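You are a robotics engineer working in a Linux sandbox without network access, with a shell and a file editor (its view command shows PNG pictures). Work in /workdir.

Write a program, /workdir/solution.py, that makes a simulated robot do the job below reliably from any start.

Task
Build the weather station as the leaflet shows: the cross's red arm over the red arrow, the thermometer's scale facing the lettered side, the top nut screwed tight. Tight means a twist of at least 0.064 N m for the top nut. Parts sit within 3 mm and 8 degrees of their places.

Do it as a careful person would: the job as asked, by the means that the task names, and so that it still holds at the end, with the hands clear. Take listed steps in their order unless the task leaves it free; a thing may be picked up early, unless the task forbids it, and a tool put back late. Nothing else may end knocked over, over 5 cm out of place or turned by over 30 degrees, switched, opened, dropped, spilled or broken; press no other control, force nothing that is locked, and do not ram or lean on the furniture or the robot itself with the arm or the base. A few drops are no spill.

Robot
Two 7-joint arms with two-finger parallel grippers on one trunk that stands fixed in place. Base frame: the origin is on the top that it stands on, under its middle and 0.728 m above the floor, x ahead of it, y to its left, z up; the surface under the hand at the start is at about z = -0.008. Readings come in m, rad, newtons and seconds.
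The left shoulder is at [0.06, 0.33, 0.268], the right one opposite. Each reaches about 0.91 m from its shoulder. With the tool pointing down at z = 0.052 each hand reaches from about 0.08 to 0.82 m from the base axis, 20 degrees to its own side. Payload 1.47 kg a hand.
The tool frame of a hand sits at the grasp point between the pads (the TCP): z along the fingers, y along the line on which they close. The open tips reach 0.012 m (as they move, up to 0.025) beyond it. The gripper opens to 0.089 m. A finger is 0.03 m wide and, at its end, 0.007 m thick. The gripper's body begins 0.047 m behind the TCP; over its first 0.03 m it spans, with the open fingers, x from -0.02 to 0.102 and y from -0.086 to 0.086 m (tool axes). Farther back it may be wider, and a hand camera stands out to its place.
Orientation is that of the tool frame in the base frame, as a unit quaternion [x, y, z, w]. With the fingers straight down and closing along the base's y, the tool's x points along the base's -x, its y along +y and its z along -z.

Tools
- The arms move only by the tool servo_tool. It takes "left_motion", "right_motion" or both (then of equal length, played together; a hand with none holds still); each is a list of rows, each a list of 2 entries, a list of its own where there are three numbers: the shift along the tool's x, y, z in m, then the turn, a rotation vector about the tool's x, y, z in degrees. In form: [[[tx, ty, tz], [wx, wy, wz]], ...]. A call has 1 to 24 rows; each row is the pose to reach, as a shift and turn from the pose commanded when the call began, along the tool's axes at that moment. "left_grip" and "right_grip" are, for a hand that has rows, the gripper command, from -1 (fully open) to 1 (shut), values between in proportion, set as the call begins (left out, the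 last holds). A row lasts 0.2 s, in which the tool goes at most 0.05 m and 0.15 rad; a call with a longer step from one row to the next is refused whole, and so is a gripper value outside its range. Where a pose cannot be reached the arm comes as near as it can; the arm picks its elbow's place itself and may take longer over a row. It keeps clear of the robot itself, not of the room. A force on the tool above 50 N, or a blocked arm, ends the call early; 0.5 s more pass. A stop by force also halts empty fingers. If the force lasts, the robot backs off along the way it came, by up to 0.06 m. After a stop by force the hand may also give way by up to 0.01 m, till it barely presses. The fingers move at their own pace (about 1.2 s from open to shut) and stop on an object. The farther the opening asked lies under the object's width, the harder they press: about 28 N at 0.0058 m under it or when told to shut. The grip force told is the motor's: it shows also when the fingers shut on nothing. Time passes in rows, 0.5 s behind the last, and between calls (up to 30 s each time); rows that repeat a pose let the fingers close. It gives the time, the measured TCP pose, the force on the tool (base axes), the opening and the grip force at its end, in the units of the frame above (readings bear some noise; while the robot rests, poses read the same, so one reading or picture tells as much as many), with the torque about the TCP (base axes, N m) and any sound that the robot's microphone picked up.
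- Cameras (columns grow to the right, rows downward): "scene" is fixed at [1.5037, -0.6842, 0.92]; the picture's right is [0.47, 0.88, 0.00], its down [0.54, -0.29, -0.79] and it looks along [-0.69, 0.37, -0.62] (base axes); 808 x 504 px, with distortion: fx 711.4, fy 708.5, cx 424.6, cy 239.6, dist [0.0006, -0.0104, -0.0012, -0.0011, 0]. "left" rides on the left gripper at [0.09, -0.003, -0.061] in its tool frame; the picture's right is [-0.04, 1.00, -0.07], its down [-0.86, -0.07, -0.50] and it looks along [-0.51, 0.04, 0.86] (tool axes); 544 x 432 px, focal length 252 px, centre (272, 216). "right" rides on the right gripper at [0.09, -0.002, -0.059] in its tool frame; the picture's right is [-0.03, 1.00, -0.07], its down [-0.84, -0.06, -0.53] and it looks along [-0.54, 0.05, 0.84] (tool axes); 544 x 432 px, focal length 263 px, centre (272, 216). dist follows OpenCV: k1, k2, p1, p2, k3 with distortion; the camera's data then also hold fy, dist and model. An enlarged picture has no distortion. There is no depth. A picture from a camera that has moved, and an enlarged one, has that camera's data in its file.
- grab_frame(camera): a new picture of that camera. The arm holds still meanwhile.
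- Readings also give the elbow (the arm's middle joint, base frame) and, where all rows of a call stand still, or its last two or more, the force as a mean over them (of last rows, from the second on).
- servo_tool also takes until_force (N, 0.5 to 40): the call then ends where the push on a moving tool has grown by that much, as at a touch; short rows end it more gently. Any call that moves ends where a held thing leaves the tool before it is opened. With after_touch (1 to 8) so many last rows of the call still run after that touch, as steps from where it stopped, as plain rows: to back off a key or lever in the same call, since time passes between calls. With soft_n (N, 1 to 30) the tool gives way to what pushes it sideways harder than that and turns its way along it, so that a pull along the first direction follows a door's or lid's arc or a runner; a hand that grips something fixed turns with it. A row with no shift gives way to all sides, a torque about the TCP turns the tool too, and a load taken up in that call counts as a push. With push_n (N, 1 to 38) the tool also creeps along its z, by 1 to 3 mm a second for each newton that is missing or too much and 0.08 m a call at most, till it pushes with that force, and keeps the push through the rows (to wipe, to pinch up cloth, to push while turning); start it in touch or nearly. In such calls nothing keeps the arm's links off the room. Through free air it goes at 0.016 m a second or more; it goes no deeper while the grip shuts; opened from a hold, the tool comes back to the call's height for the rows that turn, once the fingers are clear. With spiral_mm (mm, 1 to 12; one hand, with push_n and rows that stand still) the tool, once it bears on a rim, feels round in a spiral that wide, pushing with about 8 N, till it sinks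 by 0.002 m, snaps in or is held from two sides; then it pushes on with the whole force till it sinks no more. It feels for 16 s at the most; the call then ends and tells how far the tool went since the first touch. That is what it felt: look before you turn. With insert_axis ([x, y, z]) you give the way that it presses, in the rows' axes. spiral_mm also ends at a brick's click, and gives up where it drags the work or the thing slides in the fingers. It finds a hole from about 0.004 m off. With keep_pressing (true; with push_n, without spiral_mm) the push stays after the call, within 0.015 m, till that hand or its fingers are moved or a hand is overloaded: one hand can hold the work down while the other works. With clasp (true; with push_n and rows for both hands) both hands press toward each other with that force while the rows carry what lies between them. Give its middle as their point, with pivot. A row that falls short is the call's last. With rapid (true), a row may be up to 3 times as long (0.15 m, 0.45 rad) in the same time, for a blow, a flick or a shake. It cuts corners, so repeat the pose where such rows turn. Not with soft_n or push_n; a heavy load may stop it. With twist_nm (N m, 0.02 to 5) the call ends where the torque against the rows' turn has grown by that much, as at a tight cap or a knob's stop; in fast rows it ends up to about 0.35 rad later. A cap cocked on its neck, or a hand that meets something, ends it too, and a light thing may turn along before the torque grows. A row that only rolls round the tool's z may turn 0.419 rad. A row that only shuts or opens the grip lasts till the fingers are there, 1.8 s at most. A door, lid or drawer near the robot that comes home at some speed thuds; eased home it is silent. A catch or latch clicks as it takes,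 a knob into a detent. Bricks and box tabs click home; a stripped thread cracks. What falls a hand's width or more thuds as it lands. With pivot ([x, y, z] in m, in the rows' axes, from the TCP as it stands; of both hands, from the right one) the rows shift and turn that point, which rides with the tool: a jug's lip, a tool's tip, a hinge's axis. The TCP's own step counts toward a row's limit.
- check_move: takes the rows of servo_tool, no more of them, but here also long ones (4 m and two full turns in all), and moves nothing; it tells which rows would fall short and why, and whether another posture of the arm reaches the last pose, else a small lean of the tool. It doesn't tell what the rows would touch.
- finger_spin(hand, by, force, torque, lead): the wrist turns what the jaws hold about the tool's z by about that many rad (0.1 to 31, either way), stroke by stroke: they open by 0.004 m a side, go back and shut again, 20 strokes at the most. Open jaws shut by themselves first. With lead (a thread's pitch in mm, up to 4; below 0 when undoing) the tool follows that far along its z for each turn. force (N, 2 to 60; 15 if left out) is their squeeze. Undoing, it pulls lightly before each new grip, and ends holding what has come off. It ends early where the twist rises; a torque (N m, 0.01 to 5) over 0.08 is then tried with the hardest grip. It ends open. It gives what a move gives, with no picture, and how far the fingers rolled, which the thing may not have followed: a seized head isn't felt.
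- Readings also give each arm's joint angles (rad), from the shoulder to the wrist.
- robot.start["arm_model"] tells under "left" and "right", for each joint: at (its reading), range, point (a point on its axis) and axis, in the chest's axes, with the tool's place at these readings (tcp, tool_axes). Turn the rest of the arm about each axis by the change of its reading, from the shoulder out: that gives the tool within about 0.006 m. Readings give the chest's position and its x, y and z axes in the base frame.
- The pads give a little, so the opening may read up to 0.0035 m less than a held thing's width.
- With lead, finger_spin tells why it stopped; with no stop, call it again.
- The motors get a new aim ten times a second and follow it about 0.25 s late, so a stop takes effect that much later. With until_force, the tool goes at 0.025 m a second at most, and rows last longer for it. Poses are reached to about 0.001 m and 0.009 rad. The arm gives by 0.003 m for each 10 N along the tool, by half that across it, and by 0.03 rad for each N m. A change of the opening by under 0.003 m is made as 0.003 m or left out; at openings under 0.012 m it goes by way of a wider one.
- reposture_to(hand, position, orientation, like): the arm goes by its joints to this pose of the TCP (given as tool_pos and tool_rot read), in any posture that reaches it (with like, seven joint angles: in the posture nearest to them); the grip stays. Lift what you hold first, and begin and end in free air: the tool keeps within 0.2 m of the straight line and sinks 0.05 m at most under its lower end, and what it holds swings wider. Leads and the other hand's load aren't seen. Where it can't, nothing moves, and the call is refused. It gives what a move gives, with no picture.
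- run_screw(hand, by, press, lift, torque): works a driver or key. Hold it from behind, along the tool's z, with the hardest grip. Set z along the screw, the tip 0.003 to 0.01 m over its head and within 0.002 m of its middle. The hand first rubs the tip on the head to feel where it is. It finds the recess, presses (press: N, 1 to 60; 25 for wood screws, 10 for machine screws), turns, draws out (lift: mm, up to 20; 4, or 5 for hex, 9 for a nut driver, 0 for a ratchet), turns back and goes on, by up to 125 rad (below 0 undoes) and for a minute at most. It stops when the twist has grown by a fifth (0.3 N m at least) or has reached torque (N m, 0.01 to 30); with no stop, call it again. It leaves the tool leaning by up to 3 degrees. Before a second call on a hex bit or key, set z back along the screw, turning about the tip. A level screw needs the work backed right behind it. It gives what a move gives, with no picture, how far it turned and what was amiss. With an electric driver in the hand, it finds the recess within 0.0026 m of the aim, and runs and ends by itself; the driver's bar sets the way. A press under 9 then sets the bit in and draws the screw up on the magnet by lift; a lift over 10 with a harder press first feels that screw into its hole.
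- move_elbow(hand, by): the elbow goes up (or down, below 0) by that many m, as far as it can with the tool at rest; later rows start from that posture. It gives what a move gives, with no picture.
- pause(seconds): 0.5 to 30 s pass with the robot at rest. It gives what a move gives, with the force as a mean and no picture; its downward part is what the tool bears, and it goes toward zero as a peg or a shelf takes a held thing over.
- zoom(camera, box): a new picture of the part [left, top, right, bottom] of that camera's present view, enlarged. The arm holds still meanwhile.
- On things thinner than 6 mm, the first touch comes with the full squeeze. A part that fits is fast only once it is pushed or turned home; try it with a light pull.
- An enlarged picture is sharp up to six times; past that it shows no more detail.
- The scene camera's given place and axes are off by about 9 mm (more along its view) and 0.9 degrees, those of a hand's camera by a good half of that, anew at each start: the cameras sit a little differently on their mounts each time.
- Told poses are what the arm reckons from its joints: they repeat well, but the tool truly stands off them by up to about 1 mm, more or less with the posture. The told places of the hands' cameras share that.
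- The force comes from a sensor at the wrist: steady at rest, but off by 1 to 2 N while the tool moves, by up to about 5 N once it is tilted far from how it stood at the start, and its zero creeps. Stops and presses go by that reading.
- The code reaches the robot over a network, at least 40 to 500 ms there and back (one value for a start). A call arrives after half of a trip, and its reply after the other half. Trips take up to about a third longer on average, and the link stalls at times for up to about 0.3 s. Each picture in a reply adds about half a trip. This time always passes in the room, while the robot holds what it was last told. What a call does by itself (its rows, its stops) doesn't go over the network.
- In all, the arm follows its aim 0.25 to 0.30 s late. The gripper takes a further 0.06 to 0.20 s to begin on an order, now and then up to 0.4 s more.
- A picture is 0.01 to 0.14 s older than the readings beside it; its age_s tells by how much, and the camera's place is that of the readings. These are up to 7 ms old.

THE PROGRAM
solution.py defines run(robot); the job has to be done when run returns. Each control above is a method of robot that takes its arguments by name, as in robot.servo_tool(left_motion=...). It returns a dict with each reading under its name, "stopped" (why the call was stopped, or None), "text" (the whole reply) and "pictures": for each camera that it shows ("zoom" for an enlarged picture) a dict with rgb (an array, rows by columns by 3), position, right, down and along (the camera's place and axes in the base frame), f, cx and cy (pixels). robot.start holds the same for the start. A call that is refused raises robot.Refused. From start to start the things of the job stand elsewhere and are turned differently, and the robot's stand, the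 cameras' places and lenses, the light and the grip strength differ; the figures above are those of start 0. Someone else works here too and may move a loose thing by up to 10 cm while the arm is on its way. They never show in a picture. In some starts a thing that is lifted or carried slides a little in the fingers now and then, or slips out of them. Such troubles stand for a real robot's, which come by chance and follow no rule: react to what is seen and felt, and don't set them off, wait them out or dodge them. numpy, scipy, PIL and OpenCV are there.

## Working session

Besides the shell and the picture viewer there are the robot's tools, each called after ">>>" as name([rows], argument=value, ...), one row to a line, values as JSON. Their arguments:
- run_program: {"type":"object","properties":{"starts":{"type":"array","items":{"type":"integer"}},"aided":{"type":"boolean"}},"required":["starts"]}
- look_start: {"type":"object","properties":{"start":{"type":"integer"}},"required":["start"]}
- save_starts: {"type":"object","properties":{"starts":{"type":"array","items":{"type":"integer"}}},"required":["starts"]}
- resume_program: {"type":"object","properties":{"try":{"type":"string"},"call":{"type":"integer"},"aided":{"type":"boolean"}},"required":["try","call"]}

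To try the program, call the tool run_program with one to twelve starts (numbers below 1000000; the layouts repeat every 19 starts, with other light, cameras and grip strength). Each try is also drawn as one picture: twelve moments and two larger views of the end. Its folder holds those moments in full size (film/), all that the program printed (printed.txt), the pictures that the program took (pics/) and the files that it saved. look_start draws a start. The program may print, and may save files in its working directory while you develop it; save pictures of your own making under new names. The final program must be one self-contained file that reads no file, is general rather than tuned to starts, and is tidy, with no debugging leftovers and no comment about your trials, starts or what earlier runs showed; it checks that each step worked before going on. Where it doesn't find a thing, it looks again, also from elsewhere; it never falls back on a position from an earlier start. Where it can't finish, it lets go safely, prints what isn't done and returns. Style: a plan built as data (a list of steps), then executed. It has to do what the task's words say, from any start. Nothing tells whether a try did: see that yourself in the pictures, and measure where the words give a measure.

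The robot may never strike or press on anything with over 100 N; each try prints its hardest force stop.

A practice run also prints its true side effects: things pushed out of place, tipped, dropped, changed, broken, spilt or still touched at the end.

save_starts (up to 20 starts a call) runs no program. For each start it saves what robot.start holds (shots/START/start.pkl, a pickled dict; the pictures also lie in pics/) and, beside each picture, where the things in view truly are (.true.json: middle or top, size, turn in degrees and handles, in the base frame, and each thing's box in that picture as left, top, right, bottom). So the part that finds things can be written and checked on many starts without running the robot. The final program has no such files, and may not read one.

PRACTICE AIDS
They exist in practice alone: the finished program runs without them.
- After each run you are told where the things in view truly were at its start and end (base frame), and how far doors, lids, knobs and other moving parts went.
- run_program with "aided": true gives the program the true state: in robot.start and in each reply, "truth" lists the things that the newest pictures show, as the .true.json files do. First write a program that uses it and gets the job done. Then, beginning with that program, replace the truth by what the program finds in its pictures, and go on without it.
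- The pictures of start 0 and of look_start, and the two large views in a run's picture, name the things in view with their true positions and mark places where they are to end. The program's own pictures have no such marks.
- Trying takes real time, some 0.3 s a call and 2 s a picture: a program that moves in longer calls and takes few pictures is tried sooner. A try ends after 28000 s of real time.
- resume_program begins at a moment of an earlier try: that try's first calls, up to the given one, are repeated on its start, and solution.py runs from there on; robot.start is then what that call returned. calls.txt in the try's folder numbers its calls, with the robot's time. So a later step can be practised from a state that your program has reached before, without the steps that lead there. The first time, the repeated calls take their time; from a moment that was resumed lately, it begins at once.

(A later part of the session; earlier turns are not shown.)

```bash
cd /workdir && cat src/00_head.py src/10_geometry.py src/20_shapes.py src/50_plan.py
```

```text
"""Builds the weather station of the leaflet with two arms, a scene camera and two hand cameras."""

import itertools
from dataclasses import dataclass, field, replace
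from functools import cached_property, lru_cache

import cv2
import numpy as np
from numpy.linalg import inv, norm
from scipy.ndimage import gaussian_filter1d, maximum_filter
from scipy.spatial import ConvexHull, KDTree
from scipy.spatial.distance import cdist
from scipy.spatial.transform import Rotation

# ---------------------------------------------------------------------------
# Frames. A pose is a 4 x 4 matrix; most helpers also take stacks of them.
# ---------------------------------------------------------------------------

MM = 0.001
X, Y, Z = np.eye(3)


def shift(offset):
    offset = np.asarray(offset, float)
    pose = np.tile(np.eye(4), offset.shape[:-1] + (1, 1))
    pose[..., :3, 3] = offset
    return pose


def twist(rotvec):
    rotvec = np.asarray(rotvec, float)
    pose = np.tile(np.eye(4), rotvec.shape[:-1] + (1, 1))
    matrix = Rotation.from_rotvec(rotvec.reshape(-1, 3)).as_matrix()
    pose[..., :3, :3] = matrix.reshape(rotvec.shape[:-1] + (3, 3))
    return pose


def turn(axis, degrees):
    return twist(np.multiply.outer(np.radians(degrees), axis))


def about(point, rotation):
    """The rotation taken about a point instead of the origin."""
    return shift(point) @ rotation @ shift(-point)


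def wobbles(degrees):
    """The 27 turns by plus, minus or none of so many degrees about each axis."""
    return twist(np.radians(list(itertools.product((0, -degrees, degrees), repeat=3))))


def nudge(vector):
    """The pose of a shift (first three numbers) and a rotation vector (last three)."""
    return shift(vector[:3]) @ twist(vector[3:6])


def origin(pose):
    return pose[..., :3, 3]


def axes_of(pose):
    return pose[..., :3, :3]


def apply(pose, points):
    return np.asarray(points) @ np.swapaxes(pose[..., :3, :3], -1, -2) + origin(pose)[..., None, :]


def apply_one(pose, point):
    return pose[..., :3, :3] @ np.asarray(point, float) + origin(pose)


def lowest_point(pose, points):
    return (pose[..., 2, :3] @ points.T).min(-1) + pose[..., 2, 3]


def rotvec_of(pose):
    return Rotation.from_matrix(pose[..., :3, :3]).as_rotvec()


def heading(vector):
    return np.degrees(np.arctan2(vector[..., 1], vector[..., 0]))


def lean(pose):
    """Degrees between the pose's z and the vertical."""
    return np.degrees(np.arccos(np.clip(pose[..., 2, 2], -1, 1)))


def tilt(tool):
    """Degrees between the tool's z and straight down."""
    return 180 - lean(tool)


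def levelled(pose, point=(0, 0, 0), leans=(0,)):
    """The pose turned about one of its points until it has the nearest of the leans."""
    angle = min(np.abs(leans) - lean(pose), key=abs)
    return about(apply_one(pose, point), turn(unit(np.cross(Z, pose[:3, 2])), angle)) @ pose


def wrap(degrees, period=360):
    return (degrees + period / 2) % period - period / 2


def unit(vectors):
    return vectors / np.maximum(norm(vectors, axis=-1, keepdims=True), 1e-12)


def blend(first, second, share):
    """The pose that lies this share of the way from the first to the second."""
    between = inv(first) @ second
    return first @ shift(np.multiply.outer(share, origin(between))) \
        @ twist(np.multiply.outer(share, rotvec_of(between)))


# ---------------------------------------------------------------------------
# Shapes: unions of convex solids, with the edges and colours that a camera sees.
# The builders take millimetres; a finished shape is in metres.
# ---------------------------------------------------------------------------

CURVE, CREASE, LINE = range(3)


def block(*ranges):
    """Every combination of one number from each range; with three pairs, the corners of a box."""
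    return np.array(list(itertools.product(*ranges)), float)


def circle(radius, z, x=0, y=0, sides=32):
    angle = np.arange(sides) * 2 * np.pi / sides
    return np.column_stack([x + radius * np.cos(angle), y + radius * np.sin(angle), z + 0 * angle])


def lathe(*profile, x=0, y=0, sides=32):
    """A round solid from its (radius, z) pairs."""
    return np.vstack([circle(radius, z, x, y, sides) for radius, z in profile])


def fin(outline, thickness):
    """A flat solid from its (x, z) outline."""
    return np.array([(x, side * thickness / 2, z) for x, z in outline for side in (-1, 1)])


def rectangle(xs, ys, z):
    return np.array([(xs[i], ys[j], z) for i, j in ((0, 0), (1, 0), (1, 1), (0, 1))], float)


class Shape:
    def __init__(self, solids=(), marks=(), rings=(), clear=False):
        """solids: (colour, corners). marks: (outline, normal, colour or None), flat on a face.
        rings: dark lines printed round z. A clear shape hides no part of itself."""
        self.solids, self.marks, self.rings, self.clear = list(solids), list(marks), list(rings), clear
        self.corners = np.vstack([corners for _, corners in self.solids]) * MM
        self.middle = (self.corners.min(0) + self.corners.max(0)) / 2
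        self.radius = norm(self.corners - self.middle, axis=1).max()
        hulls = [ConvexHull(corners * MM) for _, corners in self.solids]
        planes = [np.unique(hull.equations.round(6), axis=0) for hull in hulls]
        self.planes = np.vstack(planes)
        self.first_plane = np.cumsum([0] + [len(p) for p in planes[:-1]])
        self._sample_edges(hulls)
        self._sample_skin(hulls)
        self.typical = 0.87 if any(self.colour) else 0.77   # the agreement that a fair picture of it reaches

    def __add__(self, other):
        return Shape(self.solids + other.solids, self.marks + other.marks, self.rings + other.rings)

    def _sample_edges(self, hulls):
        segments = []
        for hull in hulls:
            for face, others in enumerate(hull.neighbors):
                for corner, other in enumerate(others):
                    normals = hull.equations[[face, other], :3]
                    if other > face and normals[0] @ normals[1] < 0.9999:
                        ends = hull.points[np.delete(hull.simplices[face], corner)]
                        segments.append((*ends, *normals, CREASE if normals[0] @ normals[1] < 0.6 else CURVE))
        for line, normal, _ in self.marks:
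            segments += [(a, b, normal, normal, CREASE) for a, b in zip(line * MM, np.roll(line, -1, 0) * MM)]
        for ring in self.rings:
            for a, b in zip(ring * MM, np.roll(ring, -1, 0) * MM):
                outward = unit((a + b) * (1, 1, 0))
                segments.append((a, b, outward, outward, LINE))
        rows = []
        for a, b, left, right, kind in segments:
            count = max(1, round(norm(b - a) / max(2 * MM, self.radius / 25)))
            rows += [(a + (b - a) * (i + 0.5) / count, unit(b - a), left, right, kind) for i in range(count)]
        self.edge, self.along, self.left, self.right, self.kind = map(np.array, zip(*rows))

    def _sample_skin(self, hulls):
        faces = [(hull.points[corners], plane[:3], colour) for hull, (colour, _) in zip(hulls, self.solids)
                 for corners, plane in zip(hull.simplices, hull.equations)]
        faces += [(line[[0, i, i + 1]] * MM + normal * 1e-5, normal, colour)
                  for line, normal, colour in self.marks if colour for i in range(1, len(line) - 1)]
        triangles, normals, colours = map(np.array, zip(*faces))
        areas = norm(np.cross(triangles[:, 1] - triangles[:, 0], triangles[:, 2] - triangles[:, 0]), axis=1) / 2
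        for colour in np.unique(colours):
            areas[colours == colour] *= max(1, 0.06 * areas.sum() / areas[colours == colour].sum())

        def scatter(count):
            chosen = np.searchsorted(np.cumsum(areas) / areas.sum(), (np.arange(count) + 0.5) / count)
            shares = np.random.default_rng(0).dirichlet((1, 1, 1), count)
            return np.einsum("nk,nkd->nd", shares, triangles[chosen]), normals[chosen], colours[chosen]

        self.skin, self.normal, self.colour = scatter(500)
        for line, normal, colour in self.marks:
            offsets = self.skin[:, None] - line * MM
            sides = np.sign(np.cross(np.roll(line, -1, 0) - line, offsets) @ normal)
            if colour:
                self.colour[(abs(sides.sum(1)) == len(line)) & (abs(offsets[:, 0] @ normal) < 1e-4)] = colour
        cloud = np.vstack([self.corners, self.edge, scatter(4000)[0]])
        self.cloud = cloud[np.unique(np.round(cloud / max(4 * MM, self.radius / 20)), axis=0, return_index=True)[1]]

    def hides(self, pose, eye, points, swell=-0.3 * MM):
        """Which of the points lie inside or behind this shape, seen from the eye."""
        hidden = np.zeros(len(points), bool)
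        back = inv(pose)
        eye, points = apply_one(back, eye), apply(back, points)
        near = norm(np.cross(unit(points - eye), self.middle - eye), axis=1) < self.radius + 2 * MM
        if near.any():
            at_point = points[near] @ self.planes[:, :3].T + self.planes[:, 3] - swell
            at_eye = self.planes[:, :3] @ eye + self.planes[:, 3] - swell
            crossing = at_point / (at_point - at_eye + 1e-15)
            enter = np.where(at_point > 0, np.where(at_eye < 0, crossing, 2), 0)
            leave = np.where((at_point <= 0) & (at_eye > 0), crossing, 1)
            hidden[near] = (np.maximum.reduceat(enter, self.first_plane, 1)
                            < np.minimum.reduceat(leave, self.first_plane, 1)).any(1)
        return hidden


def bored(radius, height):
    """The two mouths of the bore that takes the mast's rod."""
    return [(circle(radius, height, sides=16), Z, None), (circle(radius, 0, sides=16), -Z, None)]


def cross_shape():
    arm = [block((13, 43), (-3, 3), (0, 5)), lathe((10.1, 0), (10.1, 4.4), x=51.3, sides=16)]
    solids = [("white", block((-13, 13), (-13, 13), (0, 16)))]
    solids += [("red" if angle == 90 else "white", apply(turn(Z, angle), piece))
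               for angle in (0, 90, 180, 270) for piece in arm]
    return Shape(solids, [(rectangle((-6.5, 6.5), (-6.5, 6.5), z), side, None) for z, side in ((16, Z), (0, -Z))])


def rotor_shape():
    dome = lathe(*[(14 * np.cos(a), 14 * np.sin(a)) for a in np.radians((0, 22, 45, 68, 88))], sides=16)
    arm = [block((11, 40), (-2, 2), (9.7, 14.8)), apply(shift((53, 2, 13.8)) @ turn(X, 90), dome)]
    solids = [lathe((12, 0), (12, 16))] + [apply(turn(Z, angle), piece) for angle in (0, 120, 240) for piece in arm]
    return Shape([("yellow", solid) for solid in solids], bored(4.5, 16))


def leaflet_shape():
    face = shift((0, -96, 3)) @ turn(X, 60)
    picture = apply(face, rectangle((47, 194), (24, 71), 0))
    return Shape([("", apply(face, block((-210, 210), (0, 303), (-3, 0))))], [(picture, face[:3, 2], "green")])


BASE = Shape([("green", block((-140, 140), (-45, 45), (-28, 0)))],
             [(circle(20.65, 0, x=-105), Z, None),
              (rectangle((-6.55, 6.55), (-6.55, 6.55), 0), Z, None),
              (rectangle((89.4, 120.6), (-4.55, 4.55), 0), Z, None),
              (np.array([(-10, 20.3, 0), (10, 20.3, 0), (0, 42.3, 0)]), Z, "red")])
BOARD = Shape([("", block((-400, 400), (-180, 140), (-37, -28)))])
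LEAFLET = leaflet_shape()
MAST = Shape([("", block((-5.8, 5.8), (-5.8, 5.8), (0, 75.4))), ("", lathe((11.9, 58.4), (11.9, 59.3), (11.2, 60))),
              ("", lathe((4, 76), (4, 148), (3.15, 150), sides=24))], [(circle(11.2, 60), Z, None)])
MAST_HOLDER = Shape([("amber", block((-25, 25), (-25, 25), (-4, 15.5)))])
CROSS = cross_shape()
SPACER = Shape([("black", lathe((9, 0), (9, 16)))], bored(4.5, 16))
VANE = Shape([("red", lathe((12, 0), (12, 16))),
              ("red", block((-47, 47), (-2.3, 2.3), (5.5, 10))),
              ("red", fin(((-66, 0), (-66, 26), (-42, 12), (-42, 0)), 4.6)),
              ("red", fin(((44, 0), (44, 14), (67, 7)), 4.6))], bored(4.5, 16))
ROTOR = rotor_shape()
NUT = Shape([("blue", lathe((13.05, 0), (13.05, 14.7), (11.9, 16), sides=12))],
            [(circle(11.9, 16, sides=12), Z, None), (circle(13.05, 14.7, sides=12), Z, None),
             (circle(4, 0, sides=16), -Z, None)])
TUBE = Shape([("", lathe((20, 0), (20, 75)))], [(circle(17, 75), Z, None)],
             [circle(20.1, z) for z in range(26, 67, 8)], clear=True)
FUNNEL = Shape([("blue", lathe((18, 9.5), (27.4, 21), (27.4, 31))), ("blue", lathe((16.4, 0), (16.4, 10)))],
               [(circle(25.4, 31), Z, None)])
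THERMOMETER = Shape([("orange", block((-15, 15), (-4, 4), (0, 90)))],
                    [(apply(turn(X, 90), rectangle((-15, 15), (0, 90), 4)), -Y, "cream"),
                     (apply(turn(X, 90), circle(4, 4, y=25.5, sides=8)), -Y, "red")])
THERMOMETER_HOLDER = Shape([("amber", block((-30, 30), (-18, 18), (-4, 13)))])


# ---------------------------------------------------------------------------
# The kit and the plan. Lengths are in millimetres and angles in degrees here.
# ---------------------------------------------------------------------------

ANY_WAY = tuple(range(0, 360, 15))
SQUARE = (0, 90, 180, 270)
FROM_ABOVE, ALL_ROUND = range(-60, 61, 10), range(-180, 180, 10)
STEEPEST = 65


def tilt_cost(tools, steepest=STEEPEST):
    return np.where(tilt(tools) < steepest, 0.075 * tilt(tools), np.inf)


@dataclass(frozen=True)
class Grip:
    point: tuple                    # the point of the thing that lies between the pads
    width: float
    depth: float                    # how far the finger tips reach past that point
    headings: tuple = ANY_WAY       # the directions that the tool's x may have on the thing
    offsets: tuple = (0, -8, 8)     # where the point may lie along the pads
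    tilts: range = FROM_ABOVE       # how the tool may be turned about the line on which it closes
    banks: tuple = (0,)             # how the pads may stand aslant to the thing's faces
    squeeze: float = 8              # how far under the width the jaws are told to go
    sink: float = 0                 # how much farther the tips go at last, to bear on the thing
    rolls: bool = False             # the thing can turn about its axis as the pads close
    spare: bool = False             # it serves only to bring the thing within reach or to set it upright

    @property
    def pinch(self):
        return np.multiply(self.point, MM)

    def opening(self, wider):
        return min((self.width + wider) * MM, FULL_OPENING)

    @lru_cache(maxsize=None)
    def grasps(self, shape):
        """Tool poses in the shape's frame, and what each costs for being aslant or off centre."""
        direction, pitch, bank, offset = block(self.headings, self.tilts, self.banks, self.offsets).T
        back = self.depth * MM - tip_reach(self.opening(0))
        tools = (shift(self.pinch) @ turn(Z, direction) @ turn(Y, pitch) @ turn(X, bank) @ DOWNWARD
                 @ shift(np.outer(offset * MM, X) + back * Z))
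        costs = 0.1 * abs(bank) + 0.2 * abs(offset)
        boxes = gripper_boxes(self.opening(4 + max(self.banks) % 90 / 2))
        fits = box_gaps(tools, boxes, as_balls(shape.cloud)) > MM
        return tools[fits], costs[fits]


def spare_grip(*figures, **options):
    return Grip(*figures, tilts=ALL_ROUND, spare=True, **options)


def endwise_grip(length):
    """The pads close along the thing's z."""
    return Grip((0, 0, length / 2), length, 3, ANY_WAY, (0, -10, 10), range(1), (90,), spare=True)


def stubby_grips(width):
    """The spare grips on a short cylinder."""
    return [*[spare_grip((0, 0, z), width, 3, offsets=(0, -4, 4, -7, 7, -10, 10)) for z in (4.5, 11.5)],
            endwise_grip(16)]


@dataclass(frozen=True)
class Spot:
    """The patch that gives a thing away in a picture."""
    colour: str
    point: tuple
    radius: float
    rivals: int = 12                # how many patches of that look may have to be tried


@dataclass(frozen=True, eq=False)
class Kind:
    shape: Shape
    spot: Spot = None
    grips: list = ()                # the first is the best
    period: int = 360               # the turn after which it looks the same; 0 if it is round
    rests: tuple = (0,)             # the turns about its x in which it can lie
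    leans: tuple = (0,)             # the leans at which it may be let go on the ground
    play: float = 0.3               # how far it may lean where it stands
    holder: Shape = None            # the block that it comes in
    off_board: tuple = (-200, 80)   # how far outside the work board it is likely to be, at the least and the most

    @cached_property
    def packed(self):
        """The kind as it comes, in its holder."""
        if self.holder is None:
            return self
        return replace(self, shape=self.shape + self.holder, spot=Spot("amber", (0, 0, 10), 24), rests=(0,))

    def attitudes(self, rest, step):
        """All the ways to be turned in one of its rests, so many degrees apart."""
        return turn(Z, np.arange(0, (self.period or 1) if rest % 180 == 0 else 360, step)) @ turn(X, rest)

    def stances(self, grip, grasps):
        """For each grasp, the most upright pose in which to let go over a spot of level ground, and its cost."""
        angles = np.outer(self.leans, (-1, 1)).reshape(-1, 1)
        axes = unit(np.cross(Z, grasps[:, :3, 2] + 0.001 * grasps[:, :3, 0]))
        poses = turn(axes, angles[:, 0]) @ shift(-self.shape.middle)
        hand = np.vstack(mirrored(gripper_boxes(grip.opening(0))))
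        lowest = lowest_point(poses, self.shape.corners)
        fall = np.maximum(lowest - lowest_point(poses @ grasps, hand) + 2.5 * MM, 0)
        falls_free = ((fall < 12 * MM) & (abs((poses @ grasps)[..., 2, 1]) < 0.4)
                      & ((angles == 0) | (apply_one(poses, grip.pinch)[..., 2] > -5 * MM)))
        turns_left = abs(angles) // 80
        costs = 0.2 * abs(angles) + 20 * turns_left + 0.4 * fall / MM + tilt_cost(poses @ grasps)
        costs[~falls_free] = np.inf
        best = costs.argmin(0), np.arange(len(grasps))
        return shift(np.outer((fall - lowest)[best], Z)) @ poses[best], costs[best]


@dataclass(frozen=True)
class Step:
    part: str
    onto: str                       # the thing that takes the part; the figures are in its frame
    seat: tuple                     # where the part's foot ends
    ledges: dict                    # the heights at which its foot may catch on the way in, and its play there
    turns: tuple = ANY_WAY          # how the part may be turned against the base
    slides: bool = False            # it may be let go short of its seat, and slides home
    screwed: bool = False

    @property
    def way(self):
        """The metres from the first ledge to the seat."""
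        return (max(self.ledges) - self.seat[2]) * MM

    @property
    def free_way(self):
        """The metres above the seat from which nothing can hold the part up."""
        return (min(self.ledges) - self.seat[2] - 4.5) * MM

    def play(self, height):
        """The metres of play at the ledge that lies nearest to so many metres above the seat."""
        return self.ledges[min(self.ledges, key=lambda ledge: abs(ledge - self.seat[2] - height / MM))] * MM


FIXTURES = {
    "base": Kind(BASE, Spot("green", (0, 0, 0), 50, 30)),
    "board": Kind(BOARD),
    "leaflet": Kind(LEAFLET, Spot("green", (120, -72, 44), 35), off_board=(0, 220)),
}

FLAT = (0, 30, 50, 65, 180)
CUPS = [spare_grip(tuple(apply_one(turn(Z, angle), (53, -5, 14))), 14, 6, (angle, angle + 180))
        for angle in (0, 120, 240)]
DISCS = [spare_grip(tuple(apply_one(turn(Z, angle), (51.3, 0, 2.5))), 20.2, 4, (angle, angle + 180))
         for angle in SQUARE]
FINS = [spare_grip((x, 0, z), 5, 4, (0, 180), (0,), banks=(-20, 0, 20)) for x, z in ((48, 11), (-56, 15), (-56, 5))]
SPACERS = Kind(SPACER, Spot("black", (0, 0, 8), 9),
               [Grip((0, 0, 12), 18, 5), *stubby_grips(18)], period=0, rests=(0, 90), leans=(0, 15, 25, 90))

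# Large things come first, so that they are known when small ones of their colour are sought.
PARTS = {
    "thermometer": Kind(THERMOMETER, Spot("orange", (0, 0, 45), 20),
                        [Grip((0, 0, 79), 8, 11, (0, 180)), Grip((0, 0, 70), 30, 1, (90, 270), (0, -13, 13), ALL_ROUND),
                         Grip((0, 0, 70), 8, 1, (0, 180), (0, -8, 8), ALL_ROUND)],
                        rests=(0, 90, -90), leans=(0, 90), play=1.5, holder=THERMOMETER_HOLDER),
    "mast": Kind(MAST, Spot("striped", (0, 0, 60), 18, 60),
                 [Grip((0, 0, 130), 8, 25, rolls=True),
                  Grip((0, 0, 100), 8, 3, ANY_WAY, (0, -5, 5, -10, 10), ALL_ROUND, rolls=True)],
                 period=90, rests=(0, 95), leans=(0, 95), play=1.5, holder=MAST_HOLDER),
    "funnel": Kind(FUNNEL, Spot("blue", (0, 0, 22), 25),
                   [Grip((0, 0, 26), 54.8, 7, tilts=ALL_ROUND, squeeze=6), spare_grip((0, 0, 3), 32.8, 3)],
                   period=0, rests=(0, 58, 180), leans=(0, 20, 58, 95, 180)),
    "rotor": Kind(ROTOR, Spot("yellow", (0, 0, 12), 12),
                  [Grip((0, 0, 12), 24, 6, tuple(range(0, 360, 60)), (-12, -9, -6, 6, 9, 12), rolls=True), *CUPS],
                  period=120, rests=(0, 180), leans=FLAT),
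    "vane": Kind(VANE, Spot("red", (0, 0, 10), 12),
                 [Grip((0, 0, 11), 24, 5, (-15, 0, 15, 165, 180, 195), rolls=True), *FINS,
                  spare_grip((0, 0, 16), 24, 1.5, (90, 270), (-8, 8), sink=3.5), endwise_grip(16)],
                 rests=(0, 90, -90, 180), leans=(*FLAT, 90)),
    "cross": Kind(CROSS, Spot("red", (0, 48, 4), 9), [Grip((0, 0, 13), 26, 4, SQUARE, (0, -6, 6)), *DISCS],
                  rests=(0, 180), leans=FLAT),
    "tube": Kind(TUBE, Spot("striped", (0, 0, 42), 20),
                 [Grip((0, 0, 63), 40, 13, squeeze=6), *[spare_grip((0, 0, z), 40, 6, squeeze=6) for z in (15, 55)],
                  endwise_grip(75)],
                 period=0, rests=(0, 90, 180), leans=(0, 90, 180)),
    "nut": Kind(NUT, Spot("blue", (0, 0, 10), 13),
                [Grip((0, 0, 10), 25.5, 5, offsets=(0,)), *stubby_grips(25.5)],
                period=30, rests=(0, 90, 180), leans=(0, 15, 30, 90, 100, 180)),
    "lower spacer": SPACERS,
    "upper spacer": SPACERS,
}

ROD = {150: 1.2, 142.5: 0.5}

# The base's y points along the red arrow. So does the cross's red arm, and the thermometer's scale is on its -y.
# The cross is set a trifle against the way in which the nut will drag it.
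PLAN = [
    Step("mast", "base", (0, 0, -18), {0: 0.7}, SQUARE),
    Step("cross", "mast", (0, 0, 60), {150: 2.5, 76: 0.7}, (1.5,), slides=True),
    Step("lower spacer", "mast", (0, 0, 76), ROD, slides=True),
    Step("vane", "mast", (0, 0, 92), ROD, slides=True),
    Step("upper spacer", "mast", (0, 0, 108), ROD, slides=True),
    Step("rotor", "mast", (0, 0, 124), ROD, slides=True),
    Step("nut", "mast", (0, 0, 142), {150: 1}, screwed=True),
    Step("tube", "base", (-105, 0, -18), {0: 0.6}),
    Step("funnel", "tube", (0, 0, 65), {75: 0.6}),
    Step("thermometer", "base", (105, 0, -18), {0: 0.55}, (0,)),
]

NUT_TORQUE = 0.1    # N m
THREAD_PITCH = 1.25
```

```bash
cd /workdir && cat src/80_builder.py
```

```text
# ---------------------------------------------------------------------------
# The builder: carries out the plan, and checks each step.
# ---------------------------------------------------------------------------

ATTEMPTS = 18   # at one step
OFFERS = 3      # of a part to its socket with one hold
PECKS = 14
SPOTS = block(*[np.arange(-4.5, 4.6, 0.25) * MM] * 2, [0])     # where a socket may truly lie, from where it is seen
HITS = ramp(cdist(SPOTS, SPOTS), 0.9 * MM, 0.1 * MM)           # how likely an aim at one spot finds it at another


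class Builder:
    def __init__(self, robot):
        self.link = Link(robot)
        self.arms = [Arm(self.link, side) for side in ("left", "right")]
        self.site = Site(self.arms)
        self.eyes = Eyes(self.link, self.site)
        self.things = self.site.things
        self.first_view = None

    # Moving about.

    def travel(self, arm, goal, *onward):
        """Takes the tool to the goal, in a posture that also suits the poses that come after it."""
        path = self.site.route(arm, goal)
        if path is None:
            raise Trouble(f"there is no clear way for the {arm.side} arm")
        arm.swivel_to(self.site.swivel_for(arm, [*path, *onward]))
        arm.follow(path)
        if arm.load:
            arm.load.pose = arm.tool @ arm.held

    def park(self, arm):
        if norm(origin(arm.tool) - origin(arm.rest)) > 0.02:
            self.travel(arm, arm.rest)
            arm.swivel_to(REST_SWIVEL)

    def employ(self, arm):
        """Gives the site to this arm, whose camera is calibrated on the base the first time.
        All beliefs move to where this arm reckons them. Gives that move."""
        for other in self.arms:
            if other is not arm:
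                self.park(other)
        if arm.board is None:
            views = []
            for tool in self.site.varied_lookouts(arm, origin(self.site.base), 4, axes_of):
                self.travel(arm, tool)
                views.append(self.eyes.look(arm.camera, self.things["base"].corners, 0.03))
            base = self.eyes.calibrate(views, BASE, (0.005, 0.5), (0.02, 2))
            arm.board = base @ inv(self.site.base) @ self.things["board"].pose
        scene, move = self.eyes.outlook(self.eyes.scene), self.site.rebase(arm.board)
        scene.camera.correction = inv(scene.told) @ move @ scene.eye
        return move

    def nearest_arm(self, point):
        return min(self.arms, key=lambda arm: arm.reluctance(point))

    # Finding things.

    def survey(self):
        """Lifts the arms out of the way and finds the base, the leaflet and all parts."""
        if self.site.base is None:
            for arm in self.arms:
                arm.glide(shift(Z * max(0.34 - origin(arm.tool)[2], 0)) @ arm.tool)
            for arm in self.arms:
                arm.reposture(arm.rest, REST_SWIVEL)
            self.first_view = self.find_site()
        for thing in list(self.things.values()):
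            if thing.pose is None:
                self.find(thing, views=[self.first_view])

    def find_site(self):
        """Finds the base, and all that is plain to see round it. Gives the view that showed them."""
        for camera in (self.eyes.scene, *[arm.camera for arm in self.arms]):
            view = self.eyes.panorama(camera, 3)
            found = self.site.search(self.things["base"], view, np.array([0.45, 0, 0]), 0.7)
            if found and found[0][0] > SEEN:
                break
        else:
            raise Trouble("the base is not in sight")
        self.things["base"].pose = self.things["board"].pose = levelled(found[0][1])
        self.site.rebase(self.eyes.calibrate([view], BASE + BOARD, (0.009, 0.9), (0.02, 2)))
        for thing in list(self.things.values()):
            if thing.pose is None and not thing.shape.clear:
                for score, pose in self.site.search(thing, view, self.site.centre, 0.65)[:1]:
                    if score > (SEEN if thing.name in FIXTURES else SURE) and lean(pose) < 10:
                        self.site.note(thing, pose)
        return view

    def sweep(self, near):
        """New views of the site: from the scene camera with the arms away, then from the hands."""
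        for arm in self.arms:
            self.park(arm)
        yield self.eyes.panorama(self.eyes.scene, 3)
        spots = apply(self.site.base, block((-0.3, 0, 0.3), (-0.08, 0.14), [-BASE_HEIGHT]))
        for spot in [near, *sorted(spots, key=lambda spot: norm(spot - near))]:
            arm = self.nearest_arm(spot)
            for tool in self.site.varied_lookouts(arm, spot, 2, origin):
                self.employ(arm)
                self.travel(arm, tool)
                yield self.eyes.panorama(arm.camera, 2)

    def likely_points(self, thing, views):
        """Where the thing's middle may be, going by the given views and then by new ones."""
        near = self.site.centre if thing.lost_at is None else np.append(thing.lost_at[:2], self.site.centre[2])
        for view in itertools.chain(views, self.sweep(near)):
            found = ranked((score - 0.3 * max(norm(origin(pose) - near), 0.1), inv(view.eye) @ pose)
                           for score, pose in self.site.search(thing, view, self.site.centre, 0.65))
            for _, relative in found[:3]:
                yield apply_one(view.eye @ relative, thing.shape.middle)

    def find(self, thing, hints=(), views=()):
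        """Seeks a thing at the hinted points and then in pictures, until a look from all sides bears it out."""
        board, tried, found = self.things["board"], [], []
        for count, point in enumerate(itertools.chain(hints, self.likely_points(thing, views)), 1):
            if all(norm(point - other) > 0.015 for other in tried):
                tried.append(point)
                score, pose = self.examine(thing, point)
                found.append((score, inv(board.pose) @ pose))
            if ranked(found)[0][0] > thing.shape.typical - 0.02 * min(count, len(found) + 2) or len(found) == 12:
                break
        if not found or ranked(found)[0][0] < SEEN:
            raise Trouble(f"the {thing.name} is nowhere to be seen")
        self.site.note(thing, board.pose @ ranked(found)[0][1])

    def close_views(self, thing, point, count):
        """New views of a point from several sides."""
        arm = self.nearest_arm(point)
        point = apply_one(self.employ(arm), point)
        for tool in self.site.varied_lookouts(arm, point, count, origin):
            self.travel(arm, tool)
            yield point, self.eyes.look(arm.camera, point[None], thing.shape.radius + 0.03)

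    def examine(self, thing, point):
        points, views = zip(*self.close_views(thing, point, 3))
        return self.eyes.identify(thing, points[0], views)

    def look_round(self, arm, thing):
        """Corrects the poses of a thing's neighbours, as far as the hand's camera sees them."""
        for other in self.site.neighbours(thing):
            score, pose = self.eyes.track(other, other.pose, [self.eyes.look(arm.camera, other.corners, 0.02)], 0.008)
            if score > SEEN:
                other.pose = pose

    def inspect(self, thing):
        """Makes sure of a thing and its neighbours by a close look."""
        arm = self.nearest_arm(thing.middle)
        self.employ(arm)
        self.travel(arm, self.site.best_lookout(arm, thing))
        self.sight(arm, thing, [], 0.025)
        self.look_round(arm, thing)

    def sight(self, arm, thing, views, span):
        """Adds a close view of a loose thing to the views and corrects its pose."""
        views.append(self.eyes.look(arm.camera, thing.corners, span + 0.005))
        score, pose = self.eyes.track(thing, thing.pose, views, span)
        if score < SEEN:
            thing.lose()
            raise Trouble(f"the {thing.name} was not where it had been")
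        thing.pose = pose

    def find_scale(self, thermometer):
        """Makes out which way round the upright thermometer stands."""
        sides = [self.eyes.read_scale(thermometer, self.eyes.look(self.eyes.scene, thermometer.corners, 0.02))]
        views = self.close_views(thermometer, thermometer.middle, 4)
        while "scale" not in sides and len(sides) <= 4:
            sides.append(self.eyes.read_scale(thermometer, next(views)[1]))
        if not any(sides):
            thermometer.lose()
            raise Trouble("the thermometer's scale is not to be made out")

    # Taking things up and setting them down.

    def grasp(self, thing, transfer):
        """Takes hold of a thing as planned, looking at it twice on the way."""
        arm, grip, grasp, opening = transfer.arm, transfer.grip, transfer.grasp, transfer.opening
        self.employ(arm)
        arm.set_opening(opening)
        self.travel(arm, thing.pose @ grasp @ shift(-STANDOFF * Z), thing.pose @ grasp)
        self.look_round(arm, thing)
        thing.poor_grasps.append(thing.pose @ grasp)
        thing.tried_grips.append(grip)
        views = []
        for span, back in ((0.02, 0.035), (0.004, 0.012)):
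            self.sight(arm, thing, views, span)
            if not np.isfinite(self.site.pick_effort(arm, thing, grasp[None], opening)[0]):
                raise Trouble(f"the {thing.name} has to be taken another way")
            arm.approach(thing.pose @ grasp @ shift(-max(back, (grip.depth + 12) * MM) * Z))
        arm.approach(thing.pose @ grasp)
        if grip.sink:
            arm.feel(thing.pose @ grasp @ shift(grip.sink * MM * Z), 2, 0.7 * MM)
        arm.set_opening(grip.opening(-grip.squeeze))
        if not arm.holds(grip):
            arm.set_opening(opening)
            thing.lose()
            raise Trouble(f"the jaws did not close on the {thing.name}")
        thing.poor_grasps.pop()
        arm.load, arm.grip, arm.held, arm.offers = thing, grip, inv(grasp), 0

    def lift(self, arm):
        arm.glide(shift(self.site.way_out(arm.load) * Z) @ arm.tool, 0.008)

    def let_go(self, arm):
        thing, arm.load = arm.load, None
        thing.pose = arm.tool @ arm.held
        arm.set_opening(arm.grip.opening(LET_GO))
        return thing

    def withdraw(self, arm):
        """Draws the open fingers out from round a thing, and then up."""
        arm.glide(arm.tool @ shift(-0.025 * Z), 0.008)
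        arm.glide(shift(0.03 * Z) @ arm.tool, 0.012)

    def set_down(self, arm):
        """Leaves the load on a free place. What may tip or roll, or would not fit, has to be looked at anew."""
        thing = arm.load
        for tool in self.site.ways_down(arm):
            if self.site.route(arm, shift(0.05 * Z) @ tool) is not None:
                break
        else:
            raise Trouble(f"there is nowhere to set the {thing.name} down")
        self.travel(arm, shift(0.05 * Z) @ tool, tool)
        if thing.kind.holder and lean(goal := tool @ arm.held) < 1:
            self.weigh_up(arm, [])
            tool = goal @ inv(arm.held)
            arm.glide(shift(0.04 * Z) @ tool, 0.01)
        arm.feel(shift(-5 * MM * Z) @ tool, 3)
        self.let_go(arm)
        self.withdraw(arm)
        if arm.offers > OFFERS or lean(thing.pose) > 8 and thing.name != "thermometer":
            thing.lose()

    def drag(self, thing):
        """Draws a thing that offers no proper grip toward free space, by whatever the jaws can get round."""
        for arm in sorted(self.arms, key=lambda arm: arm.reluctance(thing.middle)):
            if way := self.site.plan_drag(arm, thing):
                break
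        else:
            raise Trouble(f"no arm can get at the {thing.name}")
        tool, opening, pull = way
        tool = self.employ(arm) @ tool
        arm.set_opening(opening)
        self.travel(arm, tool @ shift(-STANDOFF * Z), tool, shift(pull) @ tool)
        thing.lose()
        arm.approach(tool)
        arm.set_opening(0)
        arm.feel(shift(pull) @ tool, 3, 3 * MM)
        arm.set_opening(opening)
        thing.lost_at += (origin(arm.tool) - origin(tool)) * (1, 1, 0)
        self.withdraw(arm)

    def locate(self, step):
        """Makes sure that it is known where and how the step's part lies."""
        thing = self.things[step.part]
        if thing.pose is None:
            hints = [thing.lost_at, apply_one(self.site.ways_in(step)[0][0], thing.shape.middle * Z)]
            if norm((hints[0] - hints[1])[:2]) > 0.03:
                hints = hints[:int(hints[0][2] - self.site.centre[2] < thing.shape.radius)]
            self.find(thing, hints)
        if thing.name == "thermometer" and abs(thing.pose[2, 2]) > 0.9:
            self.find_scale(thing)

    def fetch(self, step):
        """Gets hold of the step's part with a hand that can fit it, by way of other places if need be."""
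        thing = self.things[step.part]
        for attempt in range(6):
            if transfer := self.site.plan_fitting(step):
                self.grasp(thing, transfer)
                return transfer.arm
            if attempt == 0:
                self.inspect(thing)
            elif transfer := self.site.plan_relay(thing):
                self.grasp(thing, transfer)
                self.lift(transfer.arm)
                self.set_down(transfer.arm)
            elif self.site.daring:
                self.drag(thing)
            else:
                break
            self.locate(step)
        raise Trouble(f"no arm can bring the {thing.name} to its place")

    # Fitting things.

    def choose_way_in(self, arm, step):
        """The seat, and the height above it to let go at, that suit the present grasp best."""
        seats, lifts, costs = self.site.ways_in(step)
        goals = shift(np.outer(lifts, Z)) @ seats
        costs = costs + self.site.put_effort(arm, arm.load, arm.grip, inv(arm.held), goals, step.way + HOVER)
        costs += 0.004 * abs(arm.to_polar(goals @ inv(arm.held))[:, 3] - arm.to_polar(arm.tool)[3])
        askew = step.screwed and tilt(arm.held) > 5
        if askew or arm.grip.spare or arm.offers > OFFERS or not np.isfinite(costs.min()):
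            self.set_down(arm)
            raise Trouble(f"the {step.part} has to be taken anew")
        return seats[costs.argmin()], lifts[costs.argmin()]

    def weigh_up(self, arm, views):
        """Measures how the upright load sits in the fingers."""
        arm.check_load()
        score, held = self.eyes.track_load(arm, [self.eyes.look(arm.camera, arm.load.corners, 0.012), *views])
        if score < GLIMPSED and self.site.daring < 1:
            arm.offers = OFFERS
            raise Trouble(f"it is not clear how the {arm.load.name} sits in the fingers")
        before, arm.held = arm.held, held
        if norm(apply(held - before, [0 * Z, 0.05 * Z]), axis=1).max() > 6 * MM:
            raise Trouble(f"the {arm.load.name} has moved in the fingers")

    def find_base(self):
        base = self.things["base"]
        for view in self.sweep(origin(base.pose)):
            for score, pose in self.site.search(base, view, self.site.centre, 0.2)[:1]:
                if score > SEEN:
                    return self.site.move_base(levelled(pose))
        raise Trouble("the base is not in sight")

    def aim(self, arm, step):
        """Holds the part to either side of its socket and measures both. Gives its seat and where to let go."""
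        thing, socket = arm.load, self.things[step.onto]
        arm.offers += 1
        seat, lift = self.choose_way_in(arm, step)
        believed = socket.pose
        hovers = shift((step.way + HOVER) * Z) @ seat @ inv(arm.held) @ shift(np.outer((0.02, -0.02, 0), Y))
        roomy = np.isfinite(self.site.put_effort(arm, thing, arm.grip, np.eye(4), hovers, 0)) | (False, False, True)
        first, *others = hovers[roomy][:2]
        self.travel(arm, first, seat @ inv(arm.held))
        if self.eyes.track_base(self.eyes.look(arm.camera, self.things["base"].corners, 0.04)) < SEEN and arm.offers == 1:
            self.find_base()
            raise Trouble("the base had to be sought")

        def look():
            marks = [origin(seat), apply_one(seat, step.way * Z), origin(arm.tool @ arm.held)]
            return self.eyes.look(arm.camera, np.array(marks), 0.03)

        views = [look()]
        self.weigh_up(arm, views)
        for tool in others:
            arm.glide(tool, 0.01)
            views.append(look())
        move = self.eyes.track_socket(socket, views, arm) @ inv(believed)
        return move @ seat @ turn(Z, 0 if step.onto == "base" else -heading(move[:3, 0])), lift

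    def insert(self, arm, step):
        """Lowers the part to its seat. Where it catches, it is lifted a little and tried at the next likeliest spot."""
        seat, lift = self.aim(arm, step)
        enough = step.way + 3 * MM if step.screwed else max(step.free_way, lift + 2 * MM)
        end = step.way - 4 * MM if step.screwed else lift or -4 * MM

        def tool(spot, height):
            return seat @ shift(spot + height * Z) @ inv(arm.held)

        arm.glide(tool(0 * Z, step.way + HOVER - 5 * MM), 0.01)
        sight = unit(origin(inv(arm.held) @ arm.mount) * (1, 1, 0))     # along it, the camera judges least well
        odds = (1 + (norm(SPOTS - 0.35 * np.outer(SPOTS @ sight, sight), axis=1) / MM) ** 2) ** -2.5
        height = step.way + 6 * MM
        for _ in range(PECKS * arm.offers):
            spot = SPOTS[np.argmax(HITS @ odds)]
            arm.glide(tool(spot, height + 2 * MM), 0.008)
            if not arm.feel(tool(spot, max(end, step.free_way - 2 * MM)), 2.5, 0.7 * MM):
                arm.feel(tool(spot, end), 3.5)
            foot = origin(inv(seat) @ arm.tool @ arm.held)
            spot, height = foot * (1, 1, 0), foot[2]
            arm.check_load()
            if height < enough:
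                return seat
            odds *= 0.15 + ramp(norm(SPOTS - spot, axis=1) - step.play(height), -0.4 * MM, 0.2 * MM)
            arm.servo([tool(spot, height + 2 * MM)])
        raise Trouble(f"the {step.part} did not go home")

    def screw_tight(self, arm, seat):
        """Spins the nut down its thread until it is tight. A nut that sticks high up is backed off."""
        for _ in range(5):
            stopped = self.link.call("finger_spin", hand=arm.side, by=25, torque=NUT_TORQUE, lead=THREAD_PITCH)["stopped"]
            if stopped:
                break
        if origin(inv(seat) @ arm.tool @ arm.held)[2] > 4 * MM:
            self.link.call("finger_spin", hand=arm.side, by=-25, lead=-THREAD_PITCH)
            raise Trouble("the nut did not run down its thread")
        if "torque asked for" not in (stopped or ""):
            raise Trouble("the nut did not come tight")

    def check(self, arm, step, seat):
        """Looks whether the part sits where it should."""
        thing = self.things[step.part]
        view = self.eyes.look(arm.camera, apply(seat, thing.shape.corners), 0.025)
        score, thing.pose = self.eyes.track_seated(thing, seat, view)
        if score < SEEN or not self.site.in_place(step):
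            thing.lose()
            raise Trouble(f"the {thing.name} does not seem to sit in its place")
        self.locate(step)
        if not self.site.in_place(step):
            raise Trouble(f"the {thing.name} is the wrong way round")

    def carry_out(self, step):
        thing = self.things[step.part]
        arm, seat = next((arm for arm in self.arms if arm.load), None), None
        if arm is None:
            self.locate(step)
            if self.site.in_place(step) and not step.screwed:
                return
            arm = self.fetch(step)
            seat = self.site.ways_in(step)[0][0]
            if not step.screwed or norm(origin(seat) - origin(thing.pose)) > step.way + 2 * MM:
                seat = None
                self.lift(arm)
        if seat is None:
            seat = self.insert(arm, step)
        if step.screwed:
            self.screw_tight(arm, seat)
        self.let_go(arm)
        arm.glide(shift((apply_one(seat, (step.way + HOVER) * Z) - origin(thing.pose)) * Z) @ arm.tool, 0.012)
        self.check(arm, step, seat)

    def recover(self):
        """Notes what the hands have lost in a trouble, and draws them clear."""
        for arm in self.arms:
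            if arm.load and not arm.holds(arm.grip):
                self.let_go(arm).lose()
            rise = min(origin(self.site.base)[2] + 0.2 - origin(arm.tool)[2], 0.13) if self.site.base is not None else 0
            if rise > 0.01:
                arm.servo(arm.line(shift(rise * Z) @ arm.tool, 0.01))

    def persist(self, task, *arguments):
        for attempt in range(ATTEMPTS):
            self.site.daring = ramp(attempt, 1, 4)
            try:
                if attempt:
                    self.recover()
                task(*arguments)
                return True
            except Trouble as trouble:
                print(f"Trouble: {trouble}")
        return False

    def stand_clear(self):
        for arm in self.arms:
            if arm.load:
                self.set_down(arm)
            self.park(arm)

    def build(self):
        if self.persist(self.survey):
            for step in PLAN:
                if not self.persist(self.carry_out, step):
                    self.persist(self.recover)
                    break
                self.things[step.part].fitted = True
                print(f"The {step.part} is in its place.")
            self.persist(self.stand_clear)
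        undone = [step.part for step in PLAN if not self.things[step.part].fitted]
        print(f"Not fitted: {', '.join(undone)}." if undone else "The weather station is built.")


def run(robot):
    Builder(robot).build()
```

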